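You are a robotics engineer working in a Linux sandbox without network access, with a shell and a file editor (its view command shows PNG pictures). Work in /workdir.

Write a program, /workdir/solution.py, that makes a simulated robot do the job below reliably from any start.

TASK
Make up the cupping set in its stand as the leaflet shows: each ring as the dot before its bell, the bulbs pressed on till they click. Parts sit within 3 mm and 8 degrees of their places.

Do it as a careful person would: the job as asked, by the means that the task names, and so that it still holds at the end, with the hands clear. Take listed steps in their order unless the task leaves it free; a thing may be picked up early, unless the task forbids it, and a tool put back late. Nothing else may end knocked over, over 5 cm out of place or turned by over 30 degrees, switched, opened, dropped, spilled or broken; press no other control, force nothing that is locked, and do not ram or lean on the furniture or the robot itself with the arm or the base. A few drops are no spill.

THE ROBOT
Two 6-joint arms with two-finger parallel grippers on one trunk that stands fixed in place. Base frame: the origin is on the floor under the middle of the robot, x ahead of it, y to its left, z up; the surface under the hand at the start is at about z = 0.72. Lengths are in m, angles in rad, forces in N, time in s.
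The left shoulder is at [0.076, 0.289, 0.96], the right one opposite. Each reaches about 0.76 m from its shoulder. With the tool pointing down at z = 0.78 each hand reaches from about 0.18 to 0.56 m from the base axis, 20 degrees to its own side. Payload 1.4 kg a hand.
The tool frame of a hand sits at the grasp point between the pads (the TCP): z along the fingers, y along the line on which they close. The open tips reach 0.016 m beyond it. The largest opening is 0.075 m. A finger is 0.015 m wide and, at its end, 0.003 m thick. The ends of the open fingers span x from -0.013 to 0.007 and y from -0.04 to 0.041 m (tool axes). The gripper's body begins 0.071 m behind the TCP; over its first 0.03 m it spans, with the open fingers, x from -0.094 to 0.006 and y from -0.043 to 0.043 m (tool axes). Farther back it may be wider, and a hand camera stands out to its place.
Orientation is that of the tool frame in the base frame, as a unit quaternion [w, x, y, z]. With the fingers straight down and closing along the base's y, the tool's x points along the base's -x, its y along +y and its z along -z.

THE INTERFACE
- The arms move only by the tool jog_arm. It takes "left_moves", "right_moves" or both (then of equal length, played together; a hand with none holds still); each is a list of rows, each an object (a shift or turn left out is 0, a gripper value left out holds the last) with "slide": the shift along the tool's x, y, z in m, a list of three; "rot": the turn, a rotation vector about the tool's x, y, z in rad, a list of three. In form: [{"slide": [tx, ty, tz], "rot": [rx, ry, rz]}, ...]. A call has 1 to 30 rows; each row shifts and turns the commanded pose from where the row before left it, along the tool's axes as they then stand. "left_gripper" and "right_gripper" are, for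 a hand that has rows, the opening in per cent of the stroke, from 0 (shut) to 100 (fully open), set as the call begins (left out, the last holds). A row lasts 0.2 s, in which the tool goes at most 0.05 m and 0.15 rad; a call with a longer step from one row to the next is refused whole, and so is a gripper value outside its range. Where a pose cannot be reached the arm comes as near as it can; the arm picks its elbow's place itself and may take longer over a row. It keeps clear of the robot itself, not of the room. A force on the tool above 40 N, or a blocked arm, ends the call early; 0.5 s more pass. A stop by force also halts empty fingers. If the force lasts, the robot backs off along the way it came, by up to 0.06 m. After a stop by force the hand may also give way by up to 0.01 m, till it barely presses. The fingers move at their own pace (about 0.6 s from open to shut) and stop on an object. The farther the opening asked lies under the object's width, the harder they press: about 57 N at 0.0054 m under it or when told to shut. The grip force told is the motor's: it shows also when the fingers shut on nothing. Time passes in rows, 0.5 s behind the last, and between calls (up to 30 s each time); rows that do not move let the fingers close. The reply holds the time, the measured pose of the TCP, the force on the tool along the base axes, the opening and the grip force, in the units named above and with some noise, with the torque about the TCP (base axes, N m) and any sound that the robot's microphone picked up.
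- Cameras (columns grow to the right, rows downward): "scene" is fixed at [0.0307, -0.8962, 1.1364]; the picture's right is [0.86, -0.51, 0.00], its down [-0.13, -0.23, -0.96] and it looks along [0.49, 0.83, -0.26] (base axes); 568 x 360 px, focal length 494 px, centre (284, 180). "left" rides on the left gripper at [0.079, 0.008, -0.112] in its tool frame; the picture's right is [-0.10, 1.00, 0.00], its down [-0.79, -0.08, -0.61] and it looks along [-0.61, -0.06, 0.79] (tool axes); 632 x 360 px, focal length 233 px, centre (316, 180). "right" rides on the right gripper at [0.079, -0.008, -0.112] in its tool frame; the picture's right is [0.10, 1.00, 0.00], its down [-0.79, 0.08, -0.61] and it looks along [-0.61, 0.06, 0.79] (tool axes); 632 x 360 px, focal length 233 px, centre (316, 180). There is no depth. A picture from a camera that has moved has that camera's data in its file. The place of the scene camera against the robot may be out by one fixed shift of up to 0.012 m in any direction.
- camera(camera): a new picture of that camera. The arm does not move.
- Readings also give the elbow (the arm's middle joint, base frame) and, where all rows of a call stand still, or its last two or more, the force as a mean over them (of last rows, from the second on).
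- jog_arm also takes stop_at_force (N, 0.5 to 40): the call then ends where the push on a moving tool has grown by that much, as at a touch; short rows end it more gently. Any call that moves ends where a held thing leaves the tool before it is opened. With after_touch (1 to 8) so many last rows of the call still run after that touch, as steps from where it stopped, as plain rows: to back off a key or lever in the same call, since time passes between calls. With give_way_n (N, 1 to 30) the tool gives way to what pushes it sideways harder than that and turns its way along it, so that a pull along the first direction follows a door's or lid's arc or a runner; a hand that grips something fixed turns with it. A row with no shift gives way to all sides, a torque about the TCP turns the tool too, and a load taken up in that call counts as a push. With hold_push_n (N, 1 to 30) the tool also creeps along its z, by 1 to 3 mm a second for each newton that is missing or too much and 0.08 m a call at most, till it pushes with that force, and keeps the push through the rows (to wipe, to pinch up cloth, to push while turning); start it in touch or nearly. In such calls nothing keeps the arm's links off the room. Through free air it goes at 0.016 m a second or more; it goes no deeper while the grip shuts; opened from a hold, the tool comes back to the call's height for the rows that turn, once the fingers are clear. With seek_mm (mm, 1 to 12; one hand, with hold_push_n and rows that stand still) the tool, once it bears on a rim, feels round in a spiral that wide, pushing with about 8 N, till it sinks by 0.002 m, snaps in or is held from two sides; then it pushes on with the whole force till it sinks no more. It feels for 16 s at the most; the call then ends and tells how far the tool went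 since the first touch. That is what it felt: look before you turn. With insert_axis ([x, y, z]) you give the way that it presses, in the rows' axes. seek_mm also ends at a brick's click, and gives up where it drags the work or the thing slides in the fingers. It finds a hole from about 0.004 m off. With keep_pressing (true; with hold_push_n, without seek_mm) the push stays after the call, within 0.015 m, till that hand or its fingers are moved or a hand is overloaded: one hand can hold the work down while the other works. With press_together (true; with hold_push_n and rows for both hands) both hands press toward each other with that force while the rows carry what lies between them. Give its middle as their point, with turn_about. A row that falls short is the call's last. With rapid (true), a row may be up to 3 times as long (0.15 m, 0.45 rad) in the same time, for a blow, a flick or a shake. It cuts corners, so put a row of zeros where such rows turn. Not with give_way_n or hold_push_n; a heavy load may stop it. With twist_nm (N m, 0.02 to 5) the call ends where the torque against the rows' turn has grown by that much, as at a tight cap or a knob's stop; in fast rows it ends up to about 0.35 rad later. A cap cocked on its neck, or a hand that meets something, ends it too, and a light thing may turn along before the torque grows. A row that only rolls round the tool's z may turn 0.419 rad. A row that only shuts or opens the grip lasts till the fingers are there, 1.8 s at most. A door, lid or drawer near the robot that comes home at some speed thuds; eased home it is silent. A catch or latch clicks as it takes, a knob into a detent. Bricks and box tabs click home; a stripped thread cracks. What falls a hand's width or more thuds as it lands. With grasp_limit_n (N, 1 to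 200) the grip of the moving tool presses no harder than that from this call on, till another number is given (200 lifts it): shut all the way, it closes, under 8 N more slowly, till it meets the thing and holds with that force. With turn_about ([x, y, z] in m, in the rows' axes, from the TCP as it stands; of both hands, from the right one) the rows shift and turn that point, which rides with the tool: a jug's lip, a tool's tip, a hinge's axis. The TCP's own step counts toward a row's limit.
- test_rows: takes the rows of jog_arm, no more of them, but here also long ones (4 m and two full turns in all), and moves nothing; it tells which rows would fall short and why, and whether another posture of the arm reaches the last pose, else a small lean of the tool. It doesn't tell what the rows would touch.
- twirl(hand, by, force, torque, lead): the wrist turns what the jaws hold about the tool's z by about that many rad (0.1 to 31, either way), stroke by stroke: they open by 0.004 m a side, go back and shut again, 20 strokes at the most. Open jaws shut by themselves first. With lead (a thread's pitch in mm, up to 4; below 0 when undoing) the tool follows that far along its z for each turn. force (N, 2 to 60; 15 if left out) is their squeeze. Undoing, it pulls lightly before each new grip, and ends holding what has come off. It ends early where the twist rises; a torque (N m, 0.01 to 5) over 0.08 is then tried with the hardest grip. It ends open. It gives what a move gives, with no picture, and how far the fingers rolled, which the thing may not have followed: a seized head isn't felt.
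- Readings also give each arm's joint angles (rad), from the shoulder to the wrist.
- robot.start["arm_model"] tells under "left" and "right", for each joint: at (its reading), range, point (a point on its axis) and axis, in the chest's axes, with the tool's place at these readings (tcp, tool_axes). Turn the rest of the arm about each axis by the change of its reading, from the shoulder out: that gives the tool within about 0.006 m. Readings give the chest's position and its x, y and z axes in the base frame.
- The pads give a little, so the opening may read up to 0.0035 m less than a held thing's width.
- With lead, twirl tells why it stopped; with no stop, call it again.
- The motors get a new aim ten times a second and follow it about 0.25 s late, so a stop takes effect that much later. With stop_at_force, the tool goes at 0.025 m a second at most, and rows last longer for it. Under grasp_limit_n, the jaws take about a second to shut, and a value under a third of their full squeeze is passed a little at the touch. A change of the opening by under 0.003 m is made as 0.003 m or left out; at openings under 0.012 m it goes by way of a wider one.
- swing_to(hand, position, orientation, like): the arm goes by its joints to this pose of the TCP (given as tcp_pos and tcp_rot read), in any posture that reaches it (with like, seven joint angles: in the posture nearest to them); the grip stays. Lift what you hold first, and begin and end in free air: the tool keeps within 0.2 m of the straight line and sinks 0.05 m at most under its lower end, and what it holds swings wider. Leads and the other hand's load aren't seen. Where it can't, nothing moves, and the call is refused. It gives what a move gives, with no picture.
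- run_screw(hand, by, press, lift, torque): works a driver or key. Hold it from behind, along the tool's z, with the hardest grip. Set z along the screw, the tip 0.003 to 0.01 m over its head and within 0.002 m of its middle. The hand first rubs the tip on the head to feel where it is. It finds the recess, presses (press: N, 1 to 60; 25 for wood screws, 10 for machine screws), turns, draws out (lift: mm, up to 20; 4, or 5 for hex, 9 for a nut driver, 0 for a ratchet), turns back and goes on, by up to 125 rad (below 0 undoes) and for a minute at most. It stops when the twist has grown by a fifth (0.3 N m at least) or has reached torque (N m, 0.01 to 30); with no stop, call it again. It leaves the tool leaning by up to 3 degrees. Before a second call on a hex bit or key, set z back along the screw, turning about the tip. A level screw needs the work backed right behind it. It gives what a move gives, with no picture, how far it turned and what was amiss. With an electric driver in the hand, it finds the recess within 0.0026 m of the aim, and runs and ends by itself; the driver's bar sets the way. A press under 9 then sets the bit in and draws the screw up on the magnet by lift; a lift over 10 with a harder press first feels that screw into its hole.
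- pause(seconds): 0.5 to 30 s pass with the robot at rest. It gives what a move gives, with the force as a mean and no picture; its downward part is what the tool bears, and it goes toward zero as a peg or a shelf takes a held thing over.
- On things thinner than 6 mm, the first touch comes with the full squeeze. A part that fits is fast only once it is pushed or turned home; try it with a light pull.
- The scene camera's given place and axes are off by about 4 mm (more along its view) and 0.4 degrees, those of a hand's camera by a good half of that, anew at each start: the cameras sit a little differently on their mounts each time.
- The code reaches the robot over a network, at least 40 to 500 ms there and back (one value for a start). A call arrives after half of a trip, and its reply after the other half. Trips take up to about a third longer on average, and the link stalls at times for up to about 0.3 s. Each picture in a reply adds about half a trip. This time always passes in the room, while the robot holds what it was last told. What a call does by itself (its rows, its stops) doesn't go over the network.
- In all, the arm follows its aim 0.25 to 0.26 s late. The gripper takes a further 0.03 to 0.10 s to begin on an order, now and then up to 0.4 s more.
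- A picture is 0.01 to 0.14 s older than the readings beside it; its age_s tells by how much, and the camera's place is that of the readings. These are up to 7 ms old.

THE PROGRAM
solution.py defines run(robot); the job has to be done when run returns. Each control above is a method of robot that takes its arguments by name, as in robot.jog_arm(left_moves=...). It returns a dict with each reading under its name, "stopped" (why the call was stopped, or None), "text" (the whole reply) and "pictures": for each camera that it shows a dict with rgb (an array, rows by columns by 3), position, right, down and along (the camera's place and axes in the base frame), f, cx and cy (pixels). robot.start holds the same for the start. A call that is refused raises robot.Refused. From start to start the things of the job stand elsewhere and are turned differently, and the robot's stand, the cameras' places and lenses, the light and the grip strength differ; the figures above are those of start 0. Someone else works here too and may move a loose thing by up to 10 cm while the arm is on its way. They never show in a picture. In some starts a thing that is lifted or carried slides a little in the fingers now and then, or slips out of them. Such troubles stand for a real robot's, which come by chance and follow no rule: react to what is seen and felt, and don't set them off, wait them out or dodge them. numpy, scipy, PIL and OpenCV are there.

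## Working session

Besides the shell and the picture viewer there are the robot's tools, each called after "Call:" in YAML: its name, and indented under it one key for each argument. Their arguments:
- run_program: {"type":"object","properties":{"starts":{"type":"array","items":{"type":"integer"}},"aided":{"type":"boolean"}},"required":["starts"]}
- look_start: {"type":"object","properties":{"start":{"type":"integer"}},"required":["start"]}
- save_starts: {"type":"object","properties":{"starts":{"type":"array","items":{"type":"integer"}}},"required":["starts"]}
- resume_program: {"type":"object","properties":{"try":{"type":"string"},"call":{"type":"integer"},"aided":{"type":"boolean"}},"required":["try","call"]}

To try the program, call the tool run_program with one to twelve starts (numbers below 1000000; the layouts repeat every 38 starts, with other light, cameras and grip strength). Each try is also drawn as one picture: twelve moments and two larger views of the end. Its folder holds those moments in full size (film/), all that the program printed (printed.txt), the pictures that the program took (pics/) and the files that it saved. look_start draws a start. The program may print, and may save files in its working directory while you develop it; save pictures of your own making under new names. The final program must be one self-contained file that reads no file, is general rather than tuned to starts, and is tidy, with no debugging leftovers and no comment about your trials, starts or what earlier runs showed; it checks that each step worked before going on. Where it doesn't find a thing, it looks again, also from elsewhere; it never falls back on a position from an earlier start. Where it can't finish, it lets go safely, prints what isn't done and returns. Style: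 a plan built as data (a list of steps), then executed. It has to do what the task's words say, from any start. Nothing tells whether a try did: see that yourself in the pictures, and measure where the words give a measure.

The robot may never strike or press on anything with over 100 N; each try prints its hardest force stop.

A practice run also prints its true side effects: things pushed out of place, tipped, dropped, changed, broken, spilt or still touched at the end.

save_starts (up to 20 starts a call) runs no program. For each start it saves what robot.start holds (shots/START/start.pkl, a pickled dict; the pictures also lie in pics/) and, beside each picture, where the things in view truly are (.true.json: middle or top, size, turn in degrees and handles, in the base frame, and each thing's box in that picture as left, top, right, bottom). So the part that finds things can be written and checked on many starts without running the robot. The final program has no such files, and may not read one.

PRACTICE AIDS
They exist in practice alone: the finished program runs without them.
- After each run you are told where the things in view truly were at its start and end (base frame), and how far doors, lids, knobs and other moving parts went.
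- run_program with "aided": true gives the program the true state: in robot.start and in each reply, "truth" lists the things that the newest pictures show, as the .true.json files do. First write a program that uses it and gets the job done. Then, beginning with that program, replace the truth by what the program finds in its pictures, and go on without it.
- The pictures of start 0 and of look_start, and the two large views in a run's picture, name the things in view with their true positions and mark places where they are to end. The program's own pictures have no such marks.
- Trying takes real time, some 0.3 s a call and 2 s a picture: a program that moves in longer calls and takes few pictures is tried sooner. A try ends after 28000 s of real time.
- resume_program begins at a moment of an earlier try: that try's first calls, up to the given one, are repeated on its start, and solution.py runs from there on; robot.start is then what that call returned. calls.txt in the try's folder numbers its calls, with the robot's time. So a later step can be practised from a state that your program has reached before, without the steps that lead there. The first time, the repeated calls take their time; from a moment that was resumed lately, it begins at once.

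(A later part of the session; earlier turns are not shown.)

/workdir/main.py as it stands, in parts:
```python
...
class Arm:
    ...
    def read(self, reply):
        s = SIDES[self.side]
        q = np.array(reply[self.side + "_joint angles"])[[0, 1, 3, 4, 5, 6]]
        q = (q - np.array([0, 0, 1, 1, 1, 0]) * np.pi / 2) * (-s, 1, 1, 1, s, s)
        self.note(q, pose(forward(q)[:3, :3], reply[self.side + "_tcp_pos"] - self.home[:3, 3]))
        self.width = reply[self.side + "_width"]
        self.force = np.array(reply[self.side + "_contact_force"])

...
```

```bash
cd /workdir && cat src/d_hand.py src/e_arm.py
```

```text
# ---------------------------------------------------------------- the hand

FULL_OPENING = .075
FINGER_FRONT = .0058
# A finger from its tip to its root, in the tool frame: z, thickness, x of its back edge.
FINGER = np.array([(15.5, 2.6, -4.8), (8, 4, -11.8), (0, 5.4, -18.6), (-10, 7.1, -24.7), (-20, 11, -31.2),
                   (-30, 15.2, -37.8), (-42, 22, -60), (-52, 29, -88), (-64, 36, -92)]) / 1000


def hand_outline(width):
    """Convex pieces of the hand, as its own camera sees them."""
    pieces = [np.array(list(itertools.product((-.094, .007), (-.05, .05), (-.06, -.10))))]
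    for s, ends in itertools.product((-1, 1), (FINGER[:4], FINGER[3:6], FINGER[5:])):
        corners = [(x, y, z) for z, thick, back in ends
                   for x, y in ((FINGER_FRONT, 0), (FINGER_FRONT, thick), (back, 0), (back, .0025))]
        pieces.append((np.array(corners) + (0, width / 2, 0)) * (1, s, 1))
    return pieces


def hand_balls(width):
    """Balls that cover the hand: their middles in the tool frame, and their radii."""
    finger = []
    for z in np.array([15.5, 11, 5, -3, -12, -21, -30, -41, -52, -62]) / 1000:
        thick, back = (np.interp(-z, -FINGER[:, 0], FINGER[:, k]) for k in (1, 2))
        inset = min(thick / 2, .007) if z < .015 else 0
        for x in np.linspace(FINGER_FRONT - inset, back + inset, 3 if z > -.035 else 5):
            across = {inset, thick - inset} if x > back / 2 else {inset}
            finger += [(x, width / 2 + y, z, inset) for y in across]
    body = [(x, y, -.078, .014) for x in np.linspace(-.084, -.004, 4) for y in (-.034, -.011, .011, .034)]
    body += [(-.044, 0, z, .034) for z in (-.115, -.145, -.175)]
    body += [(x, 0, -.122, .012) for x in (0, .02, .04, .06)] + [(.087, y, -.121, .021) for y in (-.007, .007)]
    balls = np.vstack([finger, np.array(finger) * (1, -1, 1, 1), body])
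    return balls[:, :3], balls[:, 3]


def finger_edges(width):
    """Points on the outline of the open fingers, with the directions along it and out of it."""
    z, thick, back = FINGER[:6].T
    outer, inner = np.c_[0 * z + FINGER_FRONT, thick, z], np.c_[back, 0 * z, z]
    tip = np.array([(FINGER_FRONT, 0, z[0])])
    found = []
    for line, out in ((outer, (0, 1, 0)), (np.vstack([tip, inner]), (0, -1, 0)), (np.vstack([tip, outer[:1]]), UP)):
        for s, (a, b), share in itertools.product((-1, 1), zip(line, line[1:]), (.125, .375, .625, .875)):
            found.append(np.array([a + share * (b - a) + (0, width / 2, 0), unit(b - a), out]) * (1, s, 1))
    return np.swapaxes(found, 0, 1)


def fit_fingers(sightings, mount):
    """The camera's pose in the frame of the fingers, from (view, width) of the empty, open hand."""
    x = np.zeros(6)
    for reach in (10, 7, 4, 3, 2):
        camera, edges = from_twist(x) @ mount, []
        for view, width in sightings:
            points, along, out = finger_edges(width)
            pixels, normals = view.across(points, along, out, camera)
            light = view.rgb.max(2)
            values = view.profiles(light, pixels, normals, reach)
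            dark = values[:, :-4]
            offsets, roughly = strongest((values[:, 4:] - dark) / (dark + 40) * (dark < 130), reach, .3)
            pixels = pixels + offsets[:, None] * normals
            values = view.profiles(light, pixels, normals, 2)
            offsets, found = strongest(values[:, 4:] - values[:, :-4], 2, 25)
            edges.append(np.hstack([points, normals, pixels + offsets[:, None] * normals])[roughly & found])
        points, normals, seen = np.split(np.vstack(edges), (3, 5), 1)
        x, _, _ = robust_fit(lambda v: np.sum((view.project(points, from_twist(v) @ mount) - seen) * normals, 1),
                             x, np.diag(np.repeat([.0023, .004], 3) ** -2), reach / 3, 2)
    return from_twist(x) @ mount


# ---------------------------------------------------------------- an arm and where it truly is

SIDES = {"left": 1, "right": -1}
MOUNTS = {"left": from_twist((.07941, .00773, -.11245, -.4967, -.54725, 1.60191)),
          "right": from_twist((.07934, -.00782, -.11152, -.53367, -.48385, 1.41544))}

# The faults of an arm: shift and turn of its base, joint offsets, shift and turn of the camera on
# the hand, sag per torque and play of each joint, and how far it falls short when stretched.
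# Their usual values and their spreads:
FAULT_USUAL = np.r_[np.zeros(18), 0, .0005, .0005, .008, .024, 0, .0019, .0002, .0002, .0002, .0005, .0004, 0]
FAULT_SPREAD = np.r_[.05, .05, .008, .015, .02, .08, 1e-4, .015, .015, .045, .03, .05, [.0025] * 3, [.003] * 3,
                     1e-5, .0004, .0007, .001, .004, 1e-5, .0004, .0003, .0003, .0003, .0005, .0005, .1]
SHORTFALL = np.array([0, -.55, 1, -.5, 0, 0])
PLAY_WIDTH = .002


def stretch(q):
    return np.maximum(0, -.72 - q[..., 2:3])


def unmodelled(q):
    """The covariance of what the faults leave unexplained of the camera's pose."""
    return np.diag(np.repeat([.00045 + .005 * stretch(q)[0], .0008 + .008 * stretch(q)[0]], 3) ** 2)


class Arm:
    """Moves one arm, and learns from pictures of the stand how its readings differ from the truth."""

    def __init__(self, robot, side):
        self.robot, self.side = robot, side
        self.home = pose(p=(.06, .3 * SIDES[side], .96))
        self.base = None  # the chain's base in the world frame, once the stand has been found
        self.faults, self.doubt = FAULT_USUAL.copy(), np.diag(FAULT_SPREAD ** 2)
        self.sightings = []
        self.last_fix = None
        self.hand_eye = MOUNTS[side]  # the camera in the frame of the fingers
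        self.play, self.lead, self.q = np.zeros(6), np.zeros(6), None
        self.white = None
        self.read(robot.start)
        self.command = forward(self.q)
        self.opening = self.width

    def read(self, reply):
        s = SIDES[self.side]
        q = np.array(reply[self.side + "_joint angles"])[[0, 1, 3, 4, 5, 6]]
        q = (q - np.array([0, 0, 1, 1, 1, 0]) * np.pi / 2) * (-s, 1, 1, 1, s, s)
        self.note(q, pose(forward(q)[:3, :3], reply[self.side + "_tcp_pos"] - self.home[:3, 3]))
        self.width = reply[self.side + "_width"]
        self.force = np.array(reply[self.side + "_contact_force"])

    def note(self, q, reading):
        """Takes the joint angles near `q` that give this reading of the tool's pose."""
        for _ in range(2):
            T, J = forward(q), jacobian(q)
            miss = np.r_[reading[:3, 3] - T[:3, 3], to_twist(reading @ inv(T))[3:]]
            q = q + np.linalg.solve(J.T @ J + 1e-5 * np.eye(6), J.T @ miss)
        if self.q is not None:
            self.play = np.clip(self.play + (q - self.q) / PLAY_WIDTH, -1, 1)
        self.q = q

    # -- the model

    def camera_by_model(self, faults, q, play, torques):
        true_q = q + faults[6:12] + faults[18:24] * torques - faults[24:30] * play + faults[30] * stretch(q) * SHORTFALL
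        return self.base @ from_twist(faults[:6]) @ forward(true_q) @ from_twist(faults[12:18]) @ MOUNTS[self.side]

    def fix(self, q):
        """What the last picture showed beyond the model; it fades with the distance from there."""
        if self.last_fix is None:
            return np.eye(4)
        return from_twist(self.last_fix[1] * np.exp(-(norm(q - self.last_fix[0]) / .4) ** 2))

    def camera(self):
        return self.camera_by_model(self.faults, self.q, self.play, weight_torques(self.q)) @ self.fix(self.q)

    def tool(self):
        return self.camera() @ inv(self.hand_eye)

    def tool_at(self, q):
        return self.camera_by_model(self.faults, q, 0, weight_torques(q)) @ inv(self.hand_eye)

    def joints_for(self, tools):
        """The joint readings at which the fingers truly have these poses; NaN where out of reach."""
        flange = self.hand_eye @ inv(from_twist(self.faults[12:18]) @ MOUNTS[self.side])
        true_q = backward(inv(self.base @ from_twist(self.faults[:6])) @ tools @ flange)
        q = true_q - self.faults[6:12] - self.faults[18:24] * weight_torques(true_q)
        return q - self.faults[30] / (1 - self.faults[30]) * stretch(q) * SHORTFALL

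    def slack(self, q):
        """How far the joints stay from their ends and the elbow from being stretched."""
        both = np.stack([q, q + self.faults[6:12]])
        room = np.minimum(both - LOW, HIGH - both).min((0, -1))
        return np.nan_to_num(np.minimum(room, (both[..., 2].min(0) + 1.2) / 2), nan=-1)

    def misfits(self, faults, sightings):
        q, play, torques, seen = (np.array([s[k] for s in sightings]) for k in range(4))
        T = inv(seen) @ self.camera_by_model(faults, q, play, torques)
        return np.hstack([T[:, :3, 3], Rotation.from_matrix(T[:, :3, :3]).as_rotvec()])

    def slopes(self, sightings):
        now = self.misfits(self.faults, sightings)
        changed = [self.misfits(self.faults + 1e-6 * e, sightings) for e in np.eye(len(self.faults))]
        return now, np.moveaxis(np.array(changed) - now, 0, -1) / 1e-6

    def learn(self):
        for _ in range(2):
            misfit, J = self.slopes(self.sightings)
            W = np.array([s[4] for s in self.sightings])
            W = W / (1 + np.einsum("ni,nij,nj->n", misfit, W, misfit) / 30)[:, None, None] if _ else W
            H = np.einsum("nia,nij,njb->ab", J, W, J) + np.diag(FAULT_SPREAD ** -2)
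            pull = np.einsum("nia,nij,nj->a", J, W, misfit) + (self.faults - FAULT_USUAL) / FAULT_SPREAD ** 2
            self.doubt = inv(H)
            self.faults = self.faults - self.doubt @ pull

    def picture(self):
        picture = self.robot.camera(camera=self.side)["pictures"][self.side]
        axes = Rotation.from_matrix(np.array([picture[k] for k in ("right", "down", "along")]).T).as_matrix()
        given = pose(axes, picture["position"])
        self.note(self.q, inv(self.home) @ given @ inv(MOUNTS[self.side]))
        view = View(picture, self.hand_eye)
        for piece in hand_outline(self.width):
            view.paint(view.hidden, piece, 4)
        view.camera = given if self.base is None else self.camera()
        return view

    def find_stand(self):
        view = self.picture()
        given, spread = view.camera, np.diag(np.repeat([.03, .06], 3) ** 2)
        guesses = stand_candidates(view, (.53, 0), np.arange(-20, 21, 5) * DEG, np.arange(-.1, .11, .05))
        fits = [track_stand(view, guess, spread, (14, 10, 7, 4, 2, 2)) for guess in guesses]
        camera, _, fitting, in_sight = max(fits, key=lambda f: f[2])
        if fitting < max(150, .55 * in_sight):
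            return None
        seen = camera @ inv(given)
        level = turn(2, np.arctan2(seen[1, 0], seen[0, 0]))
        self.base = pose(level, (camera[:3, 3] - level @ given[:3, 3]) * (1, 1, 0)) @ self.home
        self.take_sighting(view, camera, spread, (3, 2), None)
        return view

    def locate(self, view, hidden=None):
        """Corrects the view's pose, and the arm's model, by the edges of the stand in it."""
        state = (self.q, self.play, weight_torques(self.q))
        guess = self.camera_by_model(self.faults, *state)
        J = self.slopes([state + (guess,)])[1][0]
        spread = J @ self.doubt @ J.T + unmodelled(self.q)
        for spread in (spread, 25 * spread):
            blur = 1.5 * view.f * (np.sqrt(np.trace(spread[:3, :3])) / .25 + np.sqrt(np.trace(spread[3:, 3:])))
            self.take_sighting(view, guess, spread, [r for r in (14, 10, 7, 5) if r < blur] + [3, 2], hidden)
            if view.fitted:
                break

    def take_sighting(self, view, guess, spread, reaches, hidden):
        camera, H, fitting, in_sight = track_stand(view, guess, spread, reaches, hidden)
        self.last_fix = None
        view.fitted = fitting > max(25, .5 * in_sight)
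        if view.fitted:
            camera, H, _, _ = track_stand(view, camera, 400 * spread, (2,), hidden)
            weight = inv(inv(H + 1e-6 * inv(spread)) + unmodelled(self.q))
            self.sightings = self.sightings[:10] + self.sightings[10:][-50:]
            self.sightings.append((self.q, self.play, weight_torques(self.q), camera, weight))
            self.learn()
            self.last_fix = self.q, unmodelled(self.q) @ weight @ to_twist(inv(self.camera()) @ camera)
        view.camera = self.camera()

    # -- moves

    def jog(self, commands, step=.045, opening=None, rest=0, **options):
        """Leads the commanded pose through these poses. Returns why it was stopped, or None."""
        rows = []
        for goal in commands:
            v = to_twist(inv(self.command) @ goal)
            count = int(max(norm(v[:3]) / step, norm(v[3:]) / min(.14, 4 * step))) + 1
            path = [self.command @ from_twist(v * k / count) for k in range(count + 1)]
            moves = [to_twist(inv(a) @ b) for a, b in zip(path, path[1:])]
            rows += [{"slide": m[:3].tolist(), "rot": m[3:].tolist()} for m in moves]
            self.command = goal
        rows += [{"slide": [0, 0, 0]}] * rest
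        if opening is not None:
            self.opening = opening
            options[self.side + "_gripper"] = float(np.clip(opening / FULL_OPENING, 0, 1) * 100)
        for first in range(0, len(rows), 30):
            reply = self.robot.jog_arm(**{self.side + "_moves": rows[first:first + 30]}, **options)
            self.read(reply)
            self.reply = reply
            if reply["stopped"] or "out of reach" in reply["text"]:
                self.command = forward(self.q)
                return reply["stopped"] or "out of reach"
        return None

    def travel(self, path, **options):
        """Moves through these joint angles."""
        self.lead = np.zeros(6)
        return self.jog(forward(path[1:]), **options)

    def aim_for(self, goal):
        return self.q + self.joints_for(goal) - self.joints_for(self.tool())

    def edge_to(self, goal, gain=.6, **options):
        """A short straight move of the fingers to a true pose; it learns by how much the joints must be led."""
        q = self.aim_for(goal)
        if np.isnan(q).any():
            return "out of reach"
        stop = self.jog([forward(q + self.lead)], **options)
        self.lead = np.clip(self.lead + gain * (q - self.q), -.03, .03)
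        return stop

    def miss(self, goal, point=np.zeros(3)):
        """How far a point that rides with the fingers is from where this pose has it."""
        return carry(goal, point[None])[0] - carry(self.tool(), point[None])[0]

    def settle(self, goal, sideways, upright, point=np.zeros(3), tries=6):
        for _ in range(tries):
            miss = self.miss(goal, point)
            if norm(miss[:2]) < sideways and abs(miss[2]) < upright:
                return True
            if self.edge_to(goal, .8):
                break
        return False
```

```bash
cd /workdir && cat src/f_plan.py src/g_job.py; cat v.py dbg.py
```

```text
# ---------------------------------------------------------------- room for the hand

DISH, DISH_Z = (-.16, .08, .345, .6), TABLE_Z + .055


def box_distance(box, top, p):
    gaps = np.stack([np.maximum(box[0] - p[..., 0], p[..., 0] - box[1]),
                     np.maximum(box[2] - p[..., 1], p[..., 1] - box[3]), p[..., 2] - top], -1)
    return norm(np.maximum(gaps, 0)) + np.minimum(gaps.max(-1), 0)


class World:
    def __init__(self):
        self.stand = np.eye(4)
        self.parts = []

    def floor_distance(self, points):
        in_stand = (points - self.stand[:3, 3]) @ self.stand[:3, :3]
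        return np.minimum.reduce([points[..., 2] - TABLE_Z, box_distance(BOARD, BOARD_Z, points),
                                  box_distance(STAND, STAND_Z, in_stand)])

    def thing_distance(self, points, but):
        gaps = np.minimum((points - LEAFLET_FOOT) @ LEAFLET_FACE, box_distance(DISH, DISH_Z, points))
        for part in self.parts:
            if part.pose is not None and part not in but:
                near = np.all(abs(points - part.middle()) < .085, -1)
                gaps[near] = np.minimum(gaps[near], part.shape.distance(part.pose, points[near]))
        return gaps

    def room(self, tools, balls, but=()):
        """The least gap between the balls of a hand at these poses and anything else.

        The heights of the table, board and stand are known so well that the fingertips may come nearer to them."""
        points, radii = carry(tools, balls[0]), balls[1]
        floor = self.floor_distance(points) - radii
        floor = np.where(radii < .005, floor * 4, floor)
        return np.minimum(floor, self.thing_distance(points, but) - radii).min(-1)


# ---------------------------------------------------------------- choosing how to take a part

SPINS = pose(turn(2, np.arange(0, 360, 7.5) * DEG))
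TILTS = np.arange(-105, 106, 5) * DEG
DEPTHS = (.004, .007, .009, .011, .0125)  # of the grip along the fingers, beyond the TCP
FINGER_GAP = .006


@dataclass(eq=False)
class Hold:
    """A way to hold a part: the pose of the fingers in its frame, and the width between them."""
    tool: np.ndarray
    width: float
    tilt: float
    cost: float


def holds_of(shape):
    holds = []
    for height, radius, dislike in shape.grips:
        points, radii = hand_balls(2 * radius / 1000 + .003)
        for tilt in TILTS:
            tools = tool_pose(UP * height / 1000, 0, tilt) @ pose(p=-np.outer(DEPTHS, UP))
            free = (shape.distance(np.eye(4), carry(tools, points)) - radii).min(1) > .0007
            holds += [Hold(tools[k], 2 * radius / 1000, tilt, dislike + 60 * DEPTHS[k]) for k in np.flatnonzero(free)]
    return holds


def reachings(world, arm, P, holds, but, rises):
    """For each hold the best pose of the fingers on a part at P, and what it costs (inf: none).

    The hand must also fit at each of the `rises` above that pose."""
    tools = P @ SPINS @ np.array([h.tool for h in holds])[:, None]
    costs = np.full(tools.shape[:2], np.inf)
    which = np.nonzero(tools[..., 2, 2] < -.1)
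    q = arm.joints_for(tools[which])
    slack = arm.slack(q)
    which, q, slack = tuple(w[slack > .02] for w in which), q[slack > .02], slack[slack > .02]
    slack = np.minimum(slack, arm.slack(arm.joints_for(shifted(tools[which], UP * rises[-1]))) + .01)
    widths, room = np.array([h.width for h in holds])[which[0]], np.ones(len(q))
    for width, rise in itertools.product(set(widths), rises):
        chosen = (widths == width) & (slack > .02) & (room > .002)
        balls = hand_balls(min(width + 2 * FINGER_GAP, FULL_OPENING))
        room[chosen] = np.minimum(room[chosen], world.room(shifted(tools[which][chosen], UP * rise), balls, but))
    lean = np.arccos(-tools[which][:, 2, 2])
    cost = (np.maximum(0, 1 - room / .012) ** 2 * 3 + np.maximum(0, 1 - slack / .15) ** 2 * 2
            + lean ** 2 + .3 * q[:, 4] ** 2 + .1 * q[:, 5] ** 2 + 2 * stretch(q)[:, 0])
    costs[which] = np.where((slack > .02) & (room > .002), cost, np.inf)
    best = np.argmin(costs, 1)
    return tools[np.arange(len(holds)), best], costs[np.arange(len(holds)), best]


@dataclass(eq=False)
class Transfer:
    arm: Arm
    hold: Hold
    pick: np.ndarray
    place: np.ndarray
    cost: float


def best_transfer(world, arms, part, target, rise, holds=None):
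    best = None
    for arm in arms:
        ways = holds or holds_of(part.shape)
        picks, pick_costs = reachings(world, arm, part.pose, ways, [part], (0, .015, .03))
        ways, picks, pick_costs = (np.array(a)[np.isfinite(pick_costs)] for a in (ways, picks, pick_costs))
        if len(ways):
            places, costs = reachings(world, arm, target, ways, [part], (0, rise))
            costs = costs + pick_costs + [h.cost for h in ways]
            k = np.argmin(costs)
            if costs[k] < (best.cost if best else np.inf):
                best = Transfer(arm, ways[k], picks[k], places[k], costs[k])
    return best


def raised(arm, q, height):
    """Joint angles with the fingers near where q has them, but at least at this height."""
    T = arm.tool_at(q)
    outward = unit((T[:3, 3] - arm.base[:3, 3]) * (1, 1, 0))
    leans, pulls = (a.ravel() for a in np.meshgrid(np.arange(0, 50, 5) * DEG, np.arange(0, .08, .01)))
    turns = Rotation.from_rotvec(np.outer(leans, np.cross(outward, UP))).as_matrix()
    options = arm.joints_for(pose(turns @ T[:3, :3], T[:3, 3] + UP * max(0, height - T[2, 3]) - np.outer(pulls, outward)))
    costs = np.where(arm.slack(options) > .03, leans + 10 * pulls, np.inf)
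    return options[np.argmin(costs)] if np.isfinite(costs.min()) else q


def joint_path(waypoints):
    path = [waypoints[0]]
    for a, b in zip(waypoints, waypoints[1:]):
        path.extend(np.linspace(a, b, int(abs(b - a).max() / .06) + 2)[1:])


def route(world, arm, goal, balls, but):
    """Joint angles that lead from where the arm is to `goal`, no higher than the things between need."""
    best = None
    for height in (0, .80, .84, .87, .90, .93, .97):
        path = joint_path([arm.q, raised(arm, arm.q, height), raised(arm, goal, height), goal])
        tools = arm.tool_at(path)
        from_ends = np.minimum(norm(tools[:, :3, 3] - tools[0, :3, 3]), norm(tools[:, :3, 3] - tools[-1, :3, 3]))
        room = world.room(tools, balls, but)
        spare = (room - np.minimum(.02, min(room[0], room[-1]) - .002 + .25 * from_ends)).min()
        if best is None or spare > best[0]:
            best = spare, path
        if spare >= 0:
            break
    return best[1]


def viewpoint(world, arm, point, seen_from=(), lowest=0.0):
    """Joint angles from which the hand's camera sees the point well, and not as it did from `seen_from`."""
    outward = point - arm.base[:3, 3]
    grid = np.meshgrid(np.arange(-75, 76, 15) * DEG, np.arange(-25, 56, 8) * DEG, (.17, .2, .23, .26, .3, .34))
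    sideways, tilts, distances = (a.ravel() for a in grid)
    tools = tool_pose((0, 0, 0), np.arctan2(outward[1], outward[0]) + sideways, tilts)
    sight = tools[:, :3, :3] @ unit(np.array([-.33, 0, 1]))
    tools = shifted(tools, point - distances[:, None] * sight - tools[:, :3, :3] @ arm.hand_eye[:3, 3])
    q, balls = arm.joints_for(tools), hand_balls(FULL_OPENING)
    costs = 6 * distances + (np.arccos(-sight[:, 2]) - .35) ** 2 + .15 * sideways ** 2
    for place in seen_from:
        costs += 2 * np.maximum(0, 1 - angle_between(sight, point - place) / .6)
    usable = (arm.slack(q) > .05) & (carry(tools, balls[0])[..., 2].min(1) > lowest)
    usable[usable] = world.room(tools[usable], balls) > .02
    return q[usable][np.argmin(costs[usable])] if usable.any() else None


# ---------------------------------------------------------------- the job

SURVEY = ((-.04, .03), (-.21, .09), (-.16, .27), (.02, .24), (.11, .17), (.11, .04))  # for the left hand
ABOVE_ALL = .85


def note(*words):
    pass


def nearest_spin(P, hold, tool):
    """The pose of the fingers on a part at P, in this hold, that is turned least from `tool`."""
    tools = P @ pose(turn(2, np.arange(0, 360, .25) * DEG)) @ hold
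    return tools[np.argmax(np.einsum("nij,ij->n", tools[:, :3, :3], tool[:3, :3]))]


class Job:
    def __init__(self, robot):
        self.robot, self.world = robot, World()
        self.arms = [Arm(robot, side) for side in SIDES]
        self.views = []
        self.held = self.in_hand = None

    def park(self, arm):
        rest = backward(tool_pose((.22, .11 * SIDES[arm.side], .01), 0, .15))
        arm.travel(joint_path([arm.q, rest]) if arm.base is None else route(self.world, arm, rest, hand_balls(arm.width), []))

    def look(self, arm, view=None):
        if view is None:
            view = arm.picture()
            if self.held:
                self.held.pose = arm.tool() @ self.in_hand
            hidden = view.hidden.copy()
            for part in self.world.parts:
                for skin in part.shape.skins if part.pose is not None else ():
                    view.paint(hidden, carry(part.pose, skin), 4)
            arm.locate(view, hidden)
        white = board_colour(view)
        if white is not None:
            arm.white = white if arm.white is None else .8 * arm.white + .2 * white
        sort_colours(view, arm.white if arm.white is not None else (240, 222, 190))
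        self.views.append(view)
        return view

    def survey(self, arm):
        s = SIDES[arm.side]
        arm.travel(joint_path([arm.q, backward(tool_pose((.32, -.2 * s, .01), -.2 * s, .4))]), opening=0, rest=1)
        self.look(arm, arm.find_stand())
        fingers = []
        for k, (x, y) in enumerate(SURVEY):
            q = viewpoint(self.world, arm, np.array([x, y * s, BOARD_Z]), [self.views[-1].camera[:3, 3]], ABOVE_ALL + .02)
            if q is None:
                continue
            arm.travel(joint_path([arm.q, q]), opening=FULL_OPENING if k < 3 else 0, rest=2)
            view = self.look(arm)
            if arm.width > .07:
                fingers.append((view, arm.width))
        arm.hand_eye = fit_fingers(fingers, MOUNTS[arm.side])
        self.park(arm)

    def refit(self, part, views):
        sights = [masked(v, part, self.world.parts) for v in views]
        P, _, fitting, in_sight = fit_resting(part.shape, part.pose, sights, (.005, .004, .003, .002, .0015))
        clear = clarity(part.shape, P, sights[-1:])
        note("refit", part, P, fitting, in_sight, clear)
        part.pose = P

    def fit_held(self, arm, view, information):
        near = copy.copy(view)
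        near.camera, near.in_hand = arm.hand_eye, True
        P, _, fitting, in_sight = fit_part(self.held.shape, self.in_hand, [(near, view.hidden)], information, (.004, .003, .002, .0015))
        self.in_hand = P
        self.held.pose = arm.tool() @ P
        note("held", self.held, self.held.pose, fitting, in_sight, P)

    def pick(self, part, transfer):
        arm, hold = transfer.arm, transfer.hold
        opening = min(hold.width + 2 * FINGER_GAP, FULL_OPENING)
        pick = transfer.pick
        above = raised(arm, arm.joints_for(pick), pick[2, 3] + .08)
        arm.travel(route(self.world, arm, above, hand_balls(FULL_OPENING), []), opening=FULL_OPENING, rest=1)
        views = []
        for rise in (.035, 0, None):
            views.append(self.look(arm))
            self.refit(part, views)
            pick = nearest_spin(part.pose, hold.tool, pick)
            if rise:
                arm.edge_to(shifted(pick, UP * rise), opening=opening, rest=1)
            elif rise == 0:
                arm.settle(shifted(pick, UP * .025), .002, .005)
                arm.edge_to(shifted(pick, UP * .003), step=.008)
            else:
                arm.settle(pick, .0008, .0012)
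        before = inv(arm.tool()) @ part.pose
        arm.jog([], opening=0, rest=5, grasp_limit_n=part.shape.squeeze)
        note("shut", arm.width, hold.width, arm.reply[arm.side + "_grip_force"], before)
        grip = np.r_[0, 0, hold.tool[2, 3] + hold.tool[2, 2] * .008]
        axis = before[:3, 2]
        if part.shape is not BULB:
            before = moved(before, carry(before, grip[None])[0], np.r_[0, 0, 0, np.cross(axis, unit(axis * (1, 0, 1)))])
        self.held, self.in_hand = part, shifted(before, carry(before, grip[None])[0] * (0, -1, 0))
        tight = np.diag(np.array([.0007, .0003, .0007, .02, .03, .02]) ** -2)
        self.fit_held(arm, self.look(arm), tight)
        arm.edge_to(shifted(arm.tool(), UP * .035), 0, step=.015, rest=1)
        self.fit_held(arm, self.look(arm), tight)

    def place(self, transfer, target, rise):
        arm, part = transfer.arm, self.held
        tight = np.diag(np.array([.0007, .0003, .0007, .02, .03, .02]) ** -2)
        goal = lambda z: shifted(nearest_spin(target, inv(self.in_hand), transfer.place), UP * z)
        points, radii = hand_balls(arm.width)
        own, own_radii = part.shape.balls()
        balls = np.vstack([points, carry(self.in_hand, own)]), np.r_[radii, own_radii]
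        above = raised(arm, arm.joints_for(goal(0)), goal(rise + .03)[2, 3])
        arm.travel(route(self.world, arm, above, balls, [part]), step=.035, rest=1)
        for z in (rise + .012, rise + .003):
            self.fit_held(arm, self.look(arm), tight)
            arm.edge_to(goal(z), step=.008)
        arm.settle(goal(rise + .003), .001, .002, self.in_hand[:3, 3])
        self.fit_held(arm, self.look(arm), tight)
        arm.settle(goal(rise + .002), .0006, .002, self.in_hand[:3, 3])
        self.insert(arm, goal, rise)
        self.fit_held(arm, self.look(arm), tight)
        arm.jog([], opening=min(arm.width + .01, FULL_OPENING), rest=3)
        self.held, part.placed = None, True
        part.pose = target
        self.look(arm)
        arm.lead[:] = 0
        arm.edge_to(shifted(arm.tool(), UP * .04), 0, step=.012, rest=1)
        view = self.look(arm)
        P, _, fitting, in_sight = fit_part(part.shape, target, [masked(view, part, self.world.parts)], loose(.003, .1), (.004, .003, .002, .0015))
        note("placed", part, P, fitting, in_sight, None)


from dbg import *
import pickle,sys,glob,json
np.set_printoptions(precision=1,suppress=True,linewidth=170)
SH={s.name:s for s in [BOTTLE,MUSHROOM,BULB]+BELLS+RINGS}
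class Run:
    def __init__(s,d):
        s.d=glob.glob(f'/workdir/runs/{d}')[0];s.calls,V,s.notes=pickle.load(open(s.d+'/log.pkl','rb'));s.V={v['n']:v for v in V}
    def view(s,n):
        d=s.V[n];f=f"{s.d}/pics/{n:03d}_{d['h']}.png";j=json.load(open(f[:-3]+'json'));raw=cv2.imread(f)[:,:,::-1].copy()
        v=View(dict(j,rgb=raw),d['hand_eye']);v.raw=raw
        for piece in hand_outline(d['w']): v.paint(v.hidden,piece,4)
        v.camera=d['C'];v.stand=d.get('stand',np.eye(4));sort_colours(v,d['white'] if d['white'] is not None else (240,222,190));v.d=d;return v
if __name__=='__main__':
    R=Run(sys.argv[1]);a,b=map(int,sys.argv[2:4]);ims=[];kinds=sys.argv[4].split(',') if len(sys.argv)>4 else None
    for n,kind,name,P,x in R.notes:
        if a<=n<=b and (not kinds or kind in kinds):
            m=max(k for k in R.V if k<=n);v=R.view(m);ims.append(crop(v,SH[name],P,size=300,text=f'{n} {kind} {name}',raw=v.raw))
    sheet([ims[i:i+6] for i in range(0,len(ims),6)])
from main import *
def crop(v,shape,P,hidden=None,size=260,others=(),text='',reach=.003,raw=None):
    mid=P[:3,3]+P[:3,2]*shape.height/2;sc=scale_at(v,mid)
    if not sc: return np.zeros((size,size,3),np.uint8)
    c=v.project(mid);r=sc*max(shape.height*.75,shape.radius*1.9);k=size/2/r
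    M=np.array([[k,0,size/2-k*(c[0]-.5)-.5],[0,k,size/2-k*(c[1]-.5)-.5]])
    im=cv2.warpAffine(np.clip(v.rgb if raw is None else raw,0,255).astype(np.uint8)[:,:,::-1].copy(),M,(size,size),flags=cv2.INTER_CUBIC)
    to=lambda p:tuple((((p-c)*k+size/2-.5)*4).astype(int).tolist())
    for Q in others:
        for p in outline(shape,v,Q)[1]: cv2.circle(im,to(p),3,(255,255,0),-1,cv2.LINE_AA,2)
    pts,px,n=outline(shape,v,P);ok=v.open_at(px,hidden)
    if ok.any():
        off,f=edge_offsets(shape,v,px[ok],n[ok],max(2,round(reach*sc)),sc)
        for p,nn,o,ff in zip(px[ok],n[ok],off,f):
            cv2.circle(im,to(p),3,(0,0,255),-1,cv2.LINE_AA,2)
            if ff: cv2.line(im,to(p),to(p+nn*o),(0,255,0),1,cv2.LINE_AA,2)
    cv2.putText(im,text,(2,12),0,.42,(0,0,0),2);cv2.putText(im,text,(2,12),0,.42,(255,255,255),1)
    return im
def sheet(rows,f='/workdir/tmp/a.png'):
    n=max(map(len,rows));z=rows[0][0]*0
    cv2.imwrite(f,np.vstack([np.hstack(list(r)+[z]*(n-len(r))) for r in rows]))
```

```bash
cd /workdir && ls runs/ && ls runs/013_start0 runs/013_start0/pics | head -80 && head -70 runs/013_start0/calls.txt | cut -c1-150
```

```text
002_start1
004_start0
005_start0
005_start8
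006_start0
006_start6
007_start0
007_start6
008_start13
008_start16
008_start18
008_start2
008_start20
008_start22
008_start24
008_start26
008_start31
008_start4
008_start7
008_start9
009_start13
009_start24
010_start24
011_start0
011_start13
012_start0
013_start0
013_start1
runs/013_start0:
calls.txt
film
film.png
log.pkl
out.txt
pics
printed.txt
solution.py

runs/013_start0/pics:
000_left.json
000_left.png
000_right.json
000_right.png
000_scene.json
000_scene.png
005_left.json
005_left.png
008_left.json
008_left.png
011_left.json
011_left.png
013_left.json
013_left.png
016_left.json
016_left.png
020_left.json
020_left.png
023_left.json
023_left.png
027_right.json
027_right.png
030_right.json
030_right.png
032_right.json
032_right.png
035_right.json
035_right.png
037_right.json
037_right.png
040_right.json
040_right.png
043_right.json
043_right.png
048_right.json
048_right.png
050_right.json
050_right.png
053_right.json
053_right.png
058_right.json
058_right.png
060_right.json
060_right.png
062_right.json
062_right.png
064_right.json
064_right.png
068_right.json
068_right.png
082_right.json
082_right.png
084_right.json
084_right.png
086_right.json
086_right.png
090_left.json
090_left.png
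092_left.json
092_left.png
095_left.json
095_left.png
103_left.json
103_left.png
105_left.json
105_left.png
108_left.json
108_left.png
110_left.json
1 4.2 s jog_arm
2 7.8 s jog_arm
3 11.9 s jog_arm
4 12.0 s camera
5 18.3 s jog_arm
6 18.4 s camera
7 23.5 s jog_arm
8 23.6 s camera
9 26.7 s jog_arm
10 26.8 s camera
11 31.8 s jog_arm
12 31.9 s camera
13 38.5 s jog_arm
14 39.5 s jog_arm
15 39.5 s camera
16 44.8 s jog_arm
17 44.9 s camera
18 50.9 s jog_arm
19 55.1 s jog_arm
20 55.1 s camera
21 61.3 s jog_arm
22 61.4 s camera
23 66.0 s jog_arm
24 66.1 s camera
25 69.9 s jog_arm
26 70.0 s camera
27 74.9 s jog_arm
28 74.9 s camera
29 81.2 s jog_arm
30 81.3 s camera
31 86.7 s jog_arm
32 86.8 s camera
33 93.0 s jog_arm
34 109.1 s jog_arm
35 109.2 s camera
36 110.2 s jog_arm
37 110.3 s camera
38 111.2 s jog_arm
39 112.3 s jog_arm
40 112.4 s camera
41 113.3 s jog_arm
42 114.1 s jog_arm
43 116.6 s jog_arm
44 116.7 s camera
45 118.2 s jog_arm
46 118.2 s camera
47 121.1 s jog_arm
48 121.2 s camera
49 122.5 s jog_arm
50 122.6 s camera
51 123.7 s jog_arm
52 124.5 s jog_arm
53 124.6 s camera
54 125.4 s jog_arm
55 126.2 s jog_arm
56 127.0 s jog_arm
57 127.8 s jog_arm
58 128.6 s jog_arm
59 129.4 s jog_arm
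60 130.6 s jog_arm
61 132.2 s jog_arm
62 133.9 s jog_arm
63 135.5 s jog_arm
64 154.3 s jog_arm
65 154.3 s camera
66 155.6 s jog_arm
67 155.7 s camera
68 157.1 s jog_arm
69 157.2 s camera
70 163.8 s jog_arm
```

```bash
cd /workdir && python - <<'E'
import re
s=open('v.py').read()
s=s.replace("s.V={v['n']:v for v in V}","s.V={v['n']:v for v in V}\n        files=sorted((f for f in glob.glob(s.d+'/pics/*.png') if '/000_' not in f),key=lambda f:int(f.split('/')[-1].split('_')[0]));s.F=dict(zip([i+1 for i,c in enumerate(s.calls) if c[0]=='camera'],files))")
s=s.replace("""f=f"{s.d}/pics/{n:03d}_{d['h']}.png";""","f=s.F[n];")
open('v.py','w').write(s)
E
rm -f tmp/a.png; python v.py 013_start0 34 90; sed -n 1,60p runs/013_start0/out.txt | cut -c1-200
```

```text
33 93s ===== oil bottle ('right', 25, 0.032600000000000004, np.float64(0.7))
35 109s refit oil bottle at [ 104.1 -113.    51. ] t0 err [ 1.1  0.  -0. ] true t0 17/38 0.42 1.00
37 110s refit oil bottle at [ 104.2 -112.8   51. ] t0 err [ 1.2  0.2 -0. ] true t0 36/79 0.46 1.00
40 112s refit oil bottle at [ 104.1 -112.8   51. ] t0 err [ 1.1  0.2 -0. ] true t0 57/120 0.46 1.00
43 117s shut 0.031 0.0326 21.5 [19.2  0.2 47.2] [-24.   -0.  -52.1]
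44 117s held oil bottle at [ 103.5 -112.6   48.8] t0 err [ 0.5  0.4 -2.2] true t0 1/26 hand [ 1.2 -0.   8.1] [-23.9   0.1 -52.1]
46 118s held oil bottle at [  99.7 -113.1   72.1] t1 err [ 0.7 -0.1 -1.9] true t1 1/26 hand [1.2 0.  8.1] [-23.8  -0.1 -52.1]
48 121s held oil bottle at [34.1 75.3 99.8] t1 err [ 1.1  0.3 -2.2] true t1 5/26 hand [1.  0.  8.1] [-23.3  -0.2 -52.4]
50 122s held oil bottle at [42.1 69.2 85.8] t0 err [ 1.1  0.2 -2.2] true t1 8/26 hand [0.7 0.  8. ] [-22.4  -0.2 -52.7]
53 124s held oil bottle at [41.7 69.  76.6] t1 err [ 0.7  0.  -2.4] true t2 14/26 hand [0.8 0.  8.1] [-22.7  -0.2 -52.6]
60 131s   down 0.01 [  1.2  -1.3 -10.9] [-2.8 -1.3 -0.4]
61 132s   down 0.006 [ -3.1  -1.2 -10.7] [-6.8 -4.4 -0.5]
62 134s   down 0.0 [-4.  -1.1 -7.4] [-4.2 -2.7  0.3]
63 136s   down -0.006 [-3.7  0.6  4.1] [ 3.4  2.3 -0.8]
64 154s   call jog_arm None the right tool went since the first touch: [0.0006, -0.0005, -0.0002]
64 154s   seek [ 1.  -4.9  9. ] [-4.6 -4.2  8.9]
65 154s held oil bottle at [46.5 72.1 55.9] t1 err [ 1.5  1.1 -3.1] true t1 2/26 hand [0.8 0.  8.1] [-22.7  -0.4 -52.6]
69 157s placed oil bottle at [43.9 69.7 62.2] t0 err [-0.1 -1.3  3.2] true t0 3/8 None
69 157s ===== mushroom ('left', 45, 0.0376, np.float64(1.5))
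72 168s refit mushroom at [114.  131.8  33. ] t0 err [ 1.  -0.2 -0. ] true t0 34/56 0.70 0.74
74 170s refit mushroom at [114.  131.2  33. ] t0 err [ 1.  -0.8 -0. ] true t0 73/135 0.67 1.00
77 172s refit mushroom at [114.  131.2  33. ] t0 err [ 1.  -0.8 -0. ] true t0 73/217 0.00 0.99
83 178s shut 0.0363 0.0376 21.6 [28.4  0.2 32.1] [-40.5  -0.2 -40.6]
84 178s held mushroom at [114.5 129.9  32.4] t0 err [ 1.5 -2.1 -0.6] true t1 0/64 hand [10.8  0.  14.4] [-40.5  -0.  -40.6]
86 180s held mushroom at [110.7 130.6  57.5] t1 err [ 1.7 -1.4  0.5] true t2 29/64 hand [10.4 -0.  14.4] [-40.2  -0.  -40.8]
88 183s held mushroom at [ 42.3 -59.1  86.5] t1 err [ 2.3 -3.1 -0.5] true t2 36/64 hand [10.3  0.  14.5] [-40.1  -0.1 -40.9]
90 184s held mushroom at [ 43.3 -60.1  68.8] t0 err [ 2.3 -3.1 -0.2] true t2 36/64 hand [10.3  0.  14.5] [-40.1  -0.1 -41. ]
92 186s held mushroom at [ 43.1 -60.5  60.3] t0 err [ 2.1 -2.5 -0.7] true t1 28/64 hand [10.3  0.  14.5] [-40.2  -0.2 -40.9]
99 192s   down 0.013 [ -1.2   0.9 -18.8] [-3.2  2.1  0.5]
100 194s   down 0.009 [ -2.    1.3 -17. ] [-3.5  2.9  1.1]
101 196s   down 0.003 [ -2.7   2.5 -13. ] [ 2.  -1.7  1.2]
102 197s   down -0.003 [-2.2  2.  -4. ] [-6.1  5.2  0.4]
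103 216s   call jog_arm None the left tool went since the first touch: [0.0019, -0.0015, -0.0003]
103 216s   seek [-9.5  8.7  3.8] [-2.   2.8  9.2]
104 216s held mushroom at [ 51.6 -65.2  40.1] t12 err [ 5.6 -4.2 -0.9] true t5 10/63 hand [10.2 -0.  14.4] [-40.2  -0.2 -40.9]
108 219s placed mushroom at [ 44.3 -60.5  40.5] t2 err [ 0.3 -1.5 -0.5] true t0 21/47 None
108 219s ===== tiny bell ('left', 10, 0.03, np.float64(0.8))
110 226s   stand not fitted
110 226s refit tiny bell at [-21.2 177.   39. ] t0 err [-1.2  1.   0. ] true t0 22/48 0.24 1.00
112 227s   stand not fitted
112 227s refit tiny bell at [-21.2 177.3  39. ] t0 err [-1.2  1.3  0. ] true t0 37/105 0.12 0.90
120 233s   stand not fitted
120 233s refit tiny bell at [-21.3 177.   39. ] t0 err [-1.3  1.  -0. ] true t0 58/159 -0.07 0.71
127 241s shut 0.0236 0.03 16.1 [-32.1  -4.5  20.5] [ -2.4   1.6 -57.2]
128 241s   stand not fitted
128 241s held tiny bell at [-20.5 178.8  38.9] t1 err [-1.5  2.8 -0.1] true t0 1/10 hand [-33.4  -0.  -10.5] [ -2.4  -0.  -57.3]
130 242s   stand not fitted
130 242s held tiny bell at [-42.1 193.8  54. ] t8 err [-3.1  2.8  1. ] true t7 4/10 hand [-33.4  -0.  -10.5] [ -2.3  -0.1 -57.3]
131 246s   call jog_arm stopped in row 9 (left hand): the held thing left the tool; the commanded pose is now the measured one stopped in row 9 (left hand): the held thing left the tool; the commanded
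132 246s   stand not fitted
132 246s held tiny bell at [-44.7 129.9  58.4] t10 err [-36.7 -58.1  27.4] true t74 0/0 hand [-33.4  -0.  -10.5] [ -2.3  -0.1 -57.3]
134 248s   stand not fitted
134 248s held tiny bell at [-24.1 109.9  71.4] t0 err [-16.1 -78.1  40.4] true t74 0/0 hand [-33.4  -0.  -10.5] [ -2.3  -0.1 -57.3]
141 253s   stand not fitted
141 253s held tiny bell at [-21.6 107.9  67.8] t0 err [-11.6 -80.1  36.8] true t74 0/0 hand [-33.4  -0.  -10.5] [ -2.3  -0.1 -57.3]
148 259s   down 0.005 [ -1.6   0.8 -10.4] [ 1.  -0.8  7.3]
149 261s   down 0.001 [ -2.   1. -10.] [-1.8  0.8  7.4]
150 262s   down -0.005 [-2.6  1.3 -9.9] [-0.6  0.1  8.2]
151 266s   call jog_arm stopped in row 3 (left hand): it sank and bears again, or is held from two sides; the commanded pose is now the measured one the left tool went since the first touch: [0.0035, 
151 266s   seek [ -8.9   3.6 -10.3] [ 1.2  0.3 -0.6]
```

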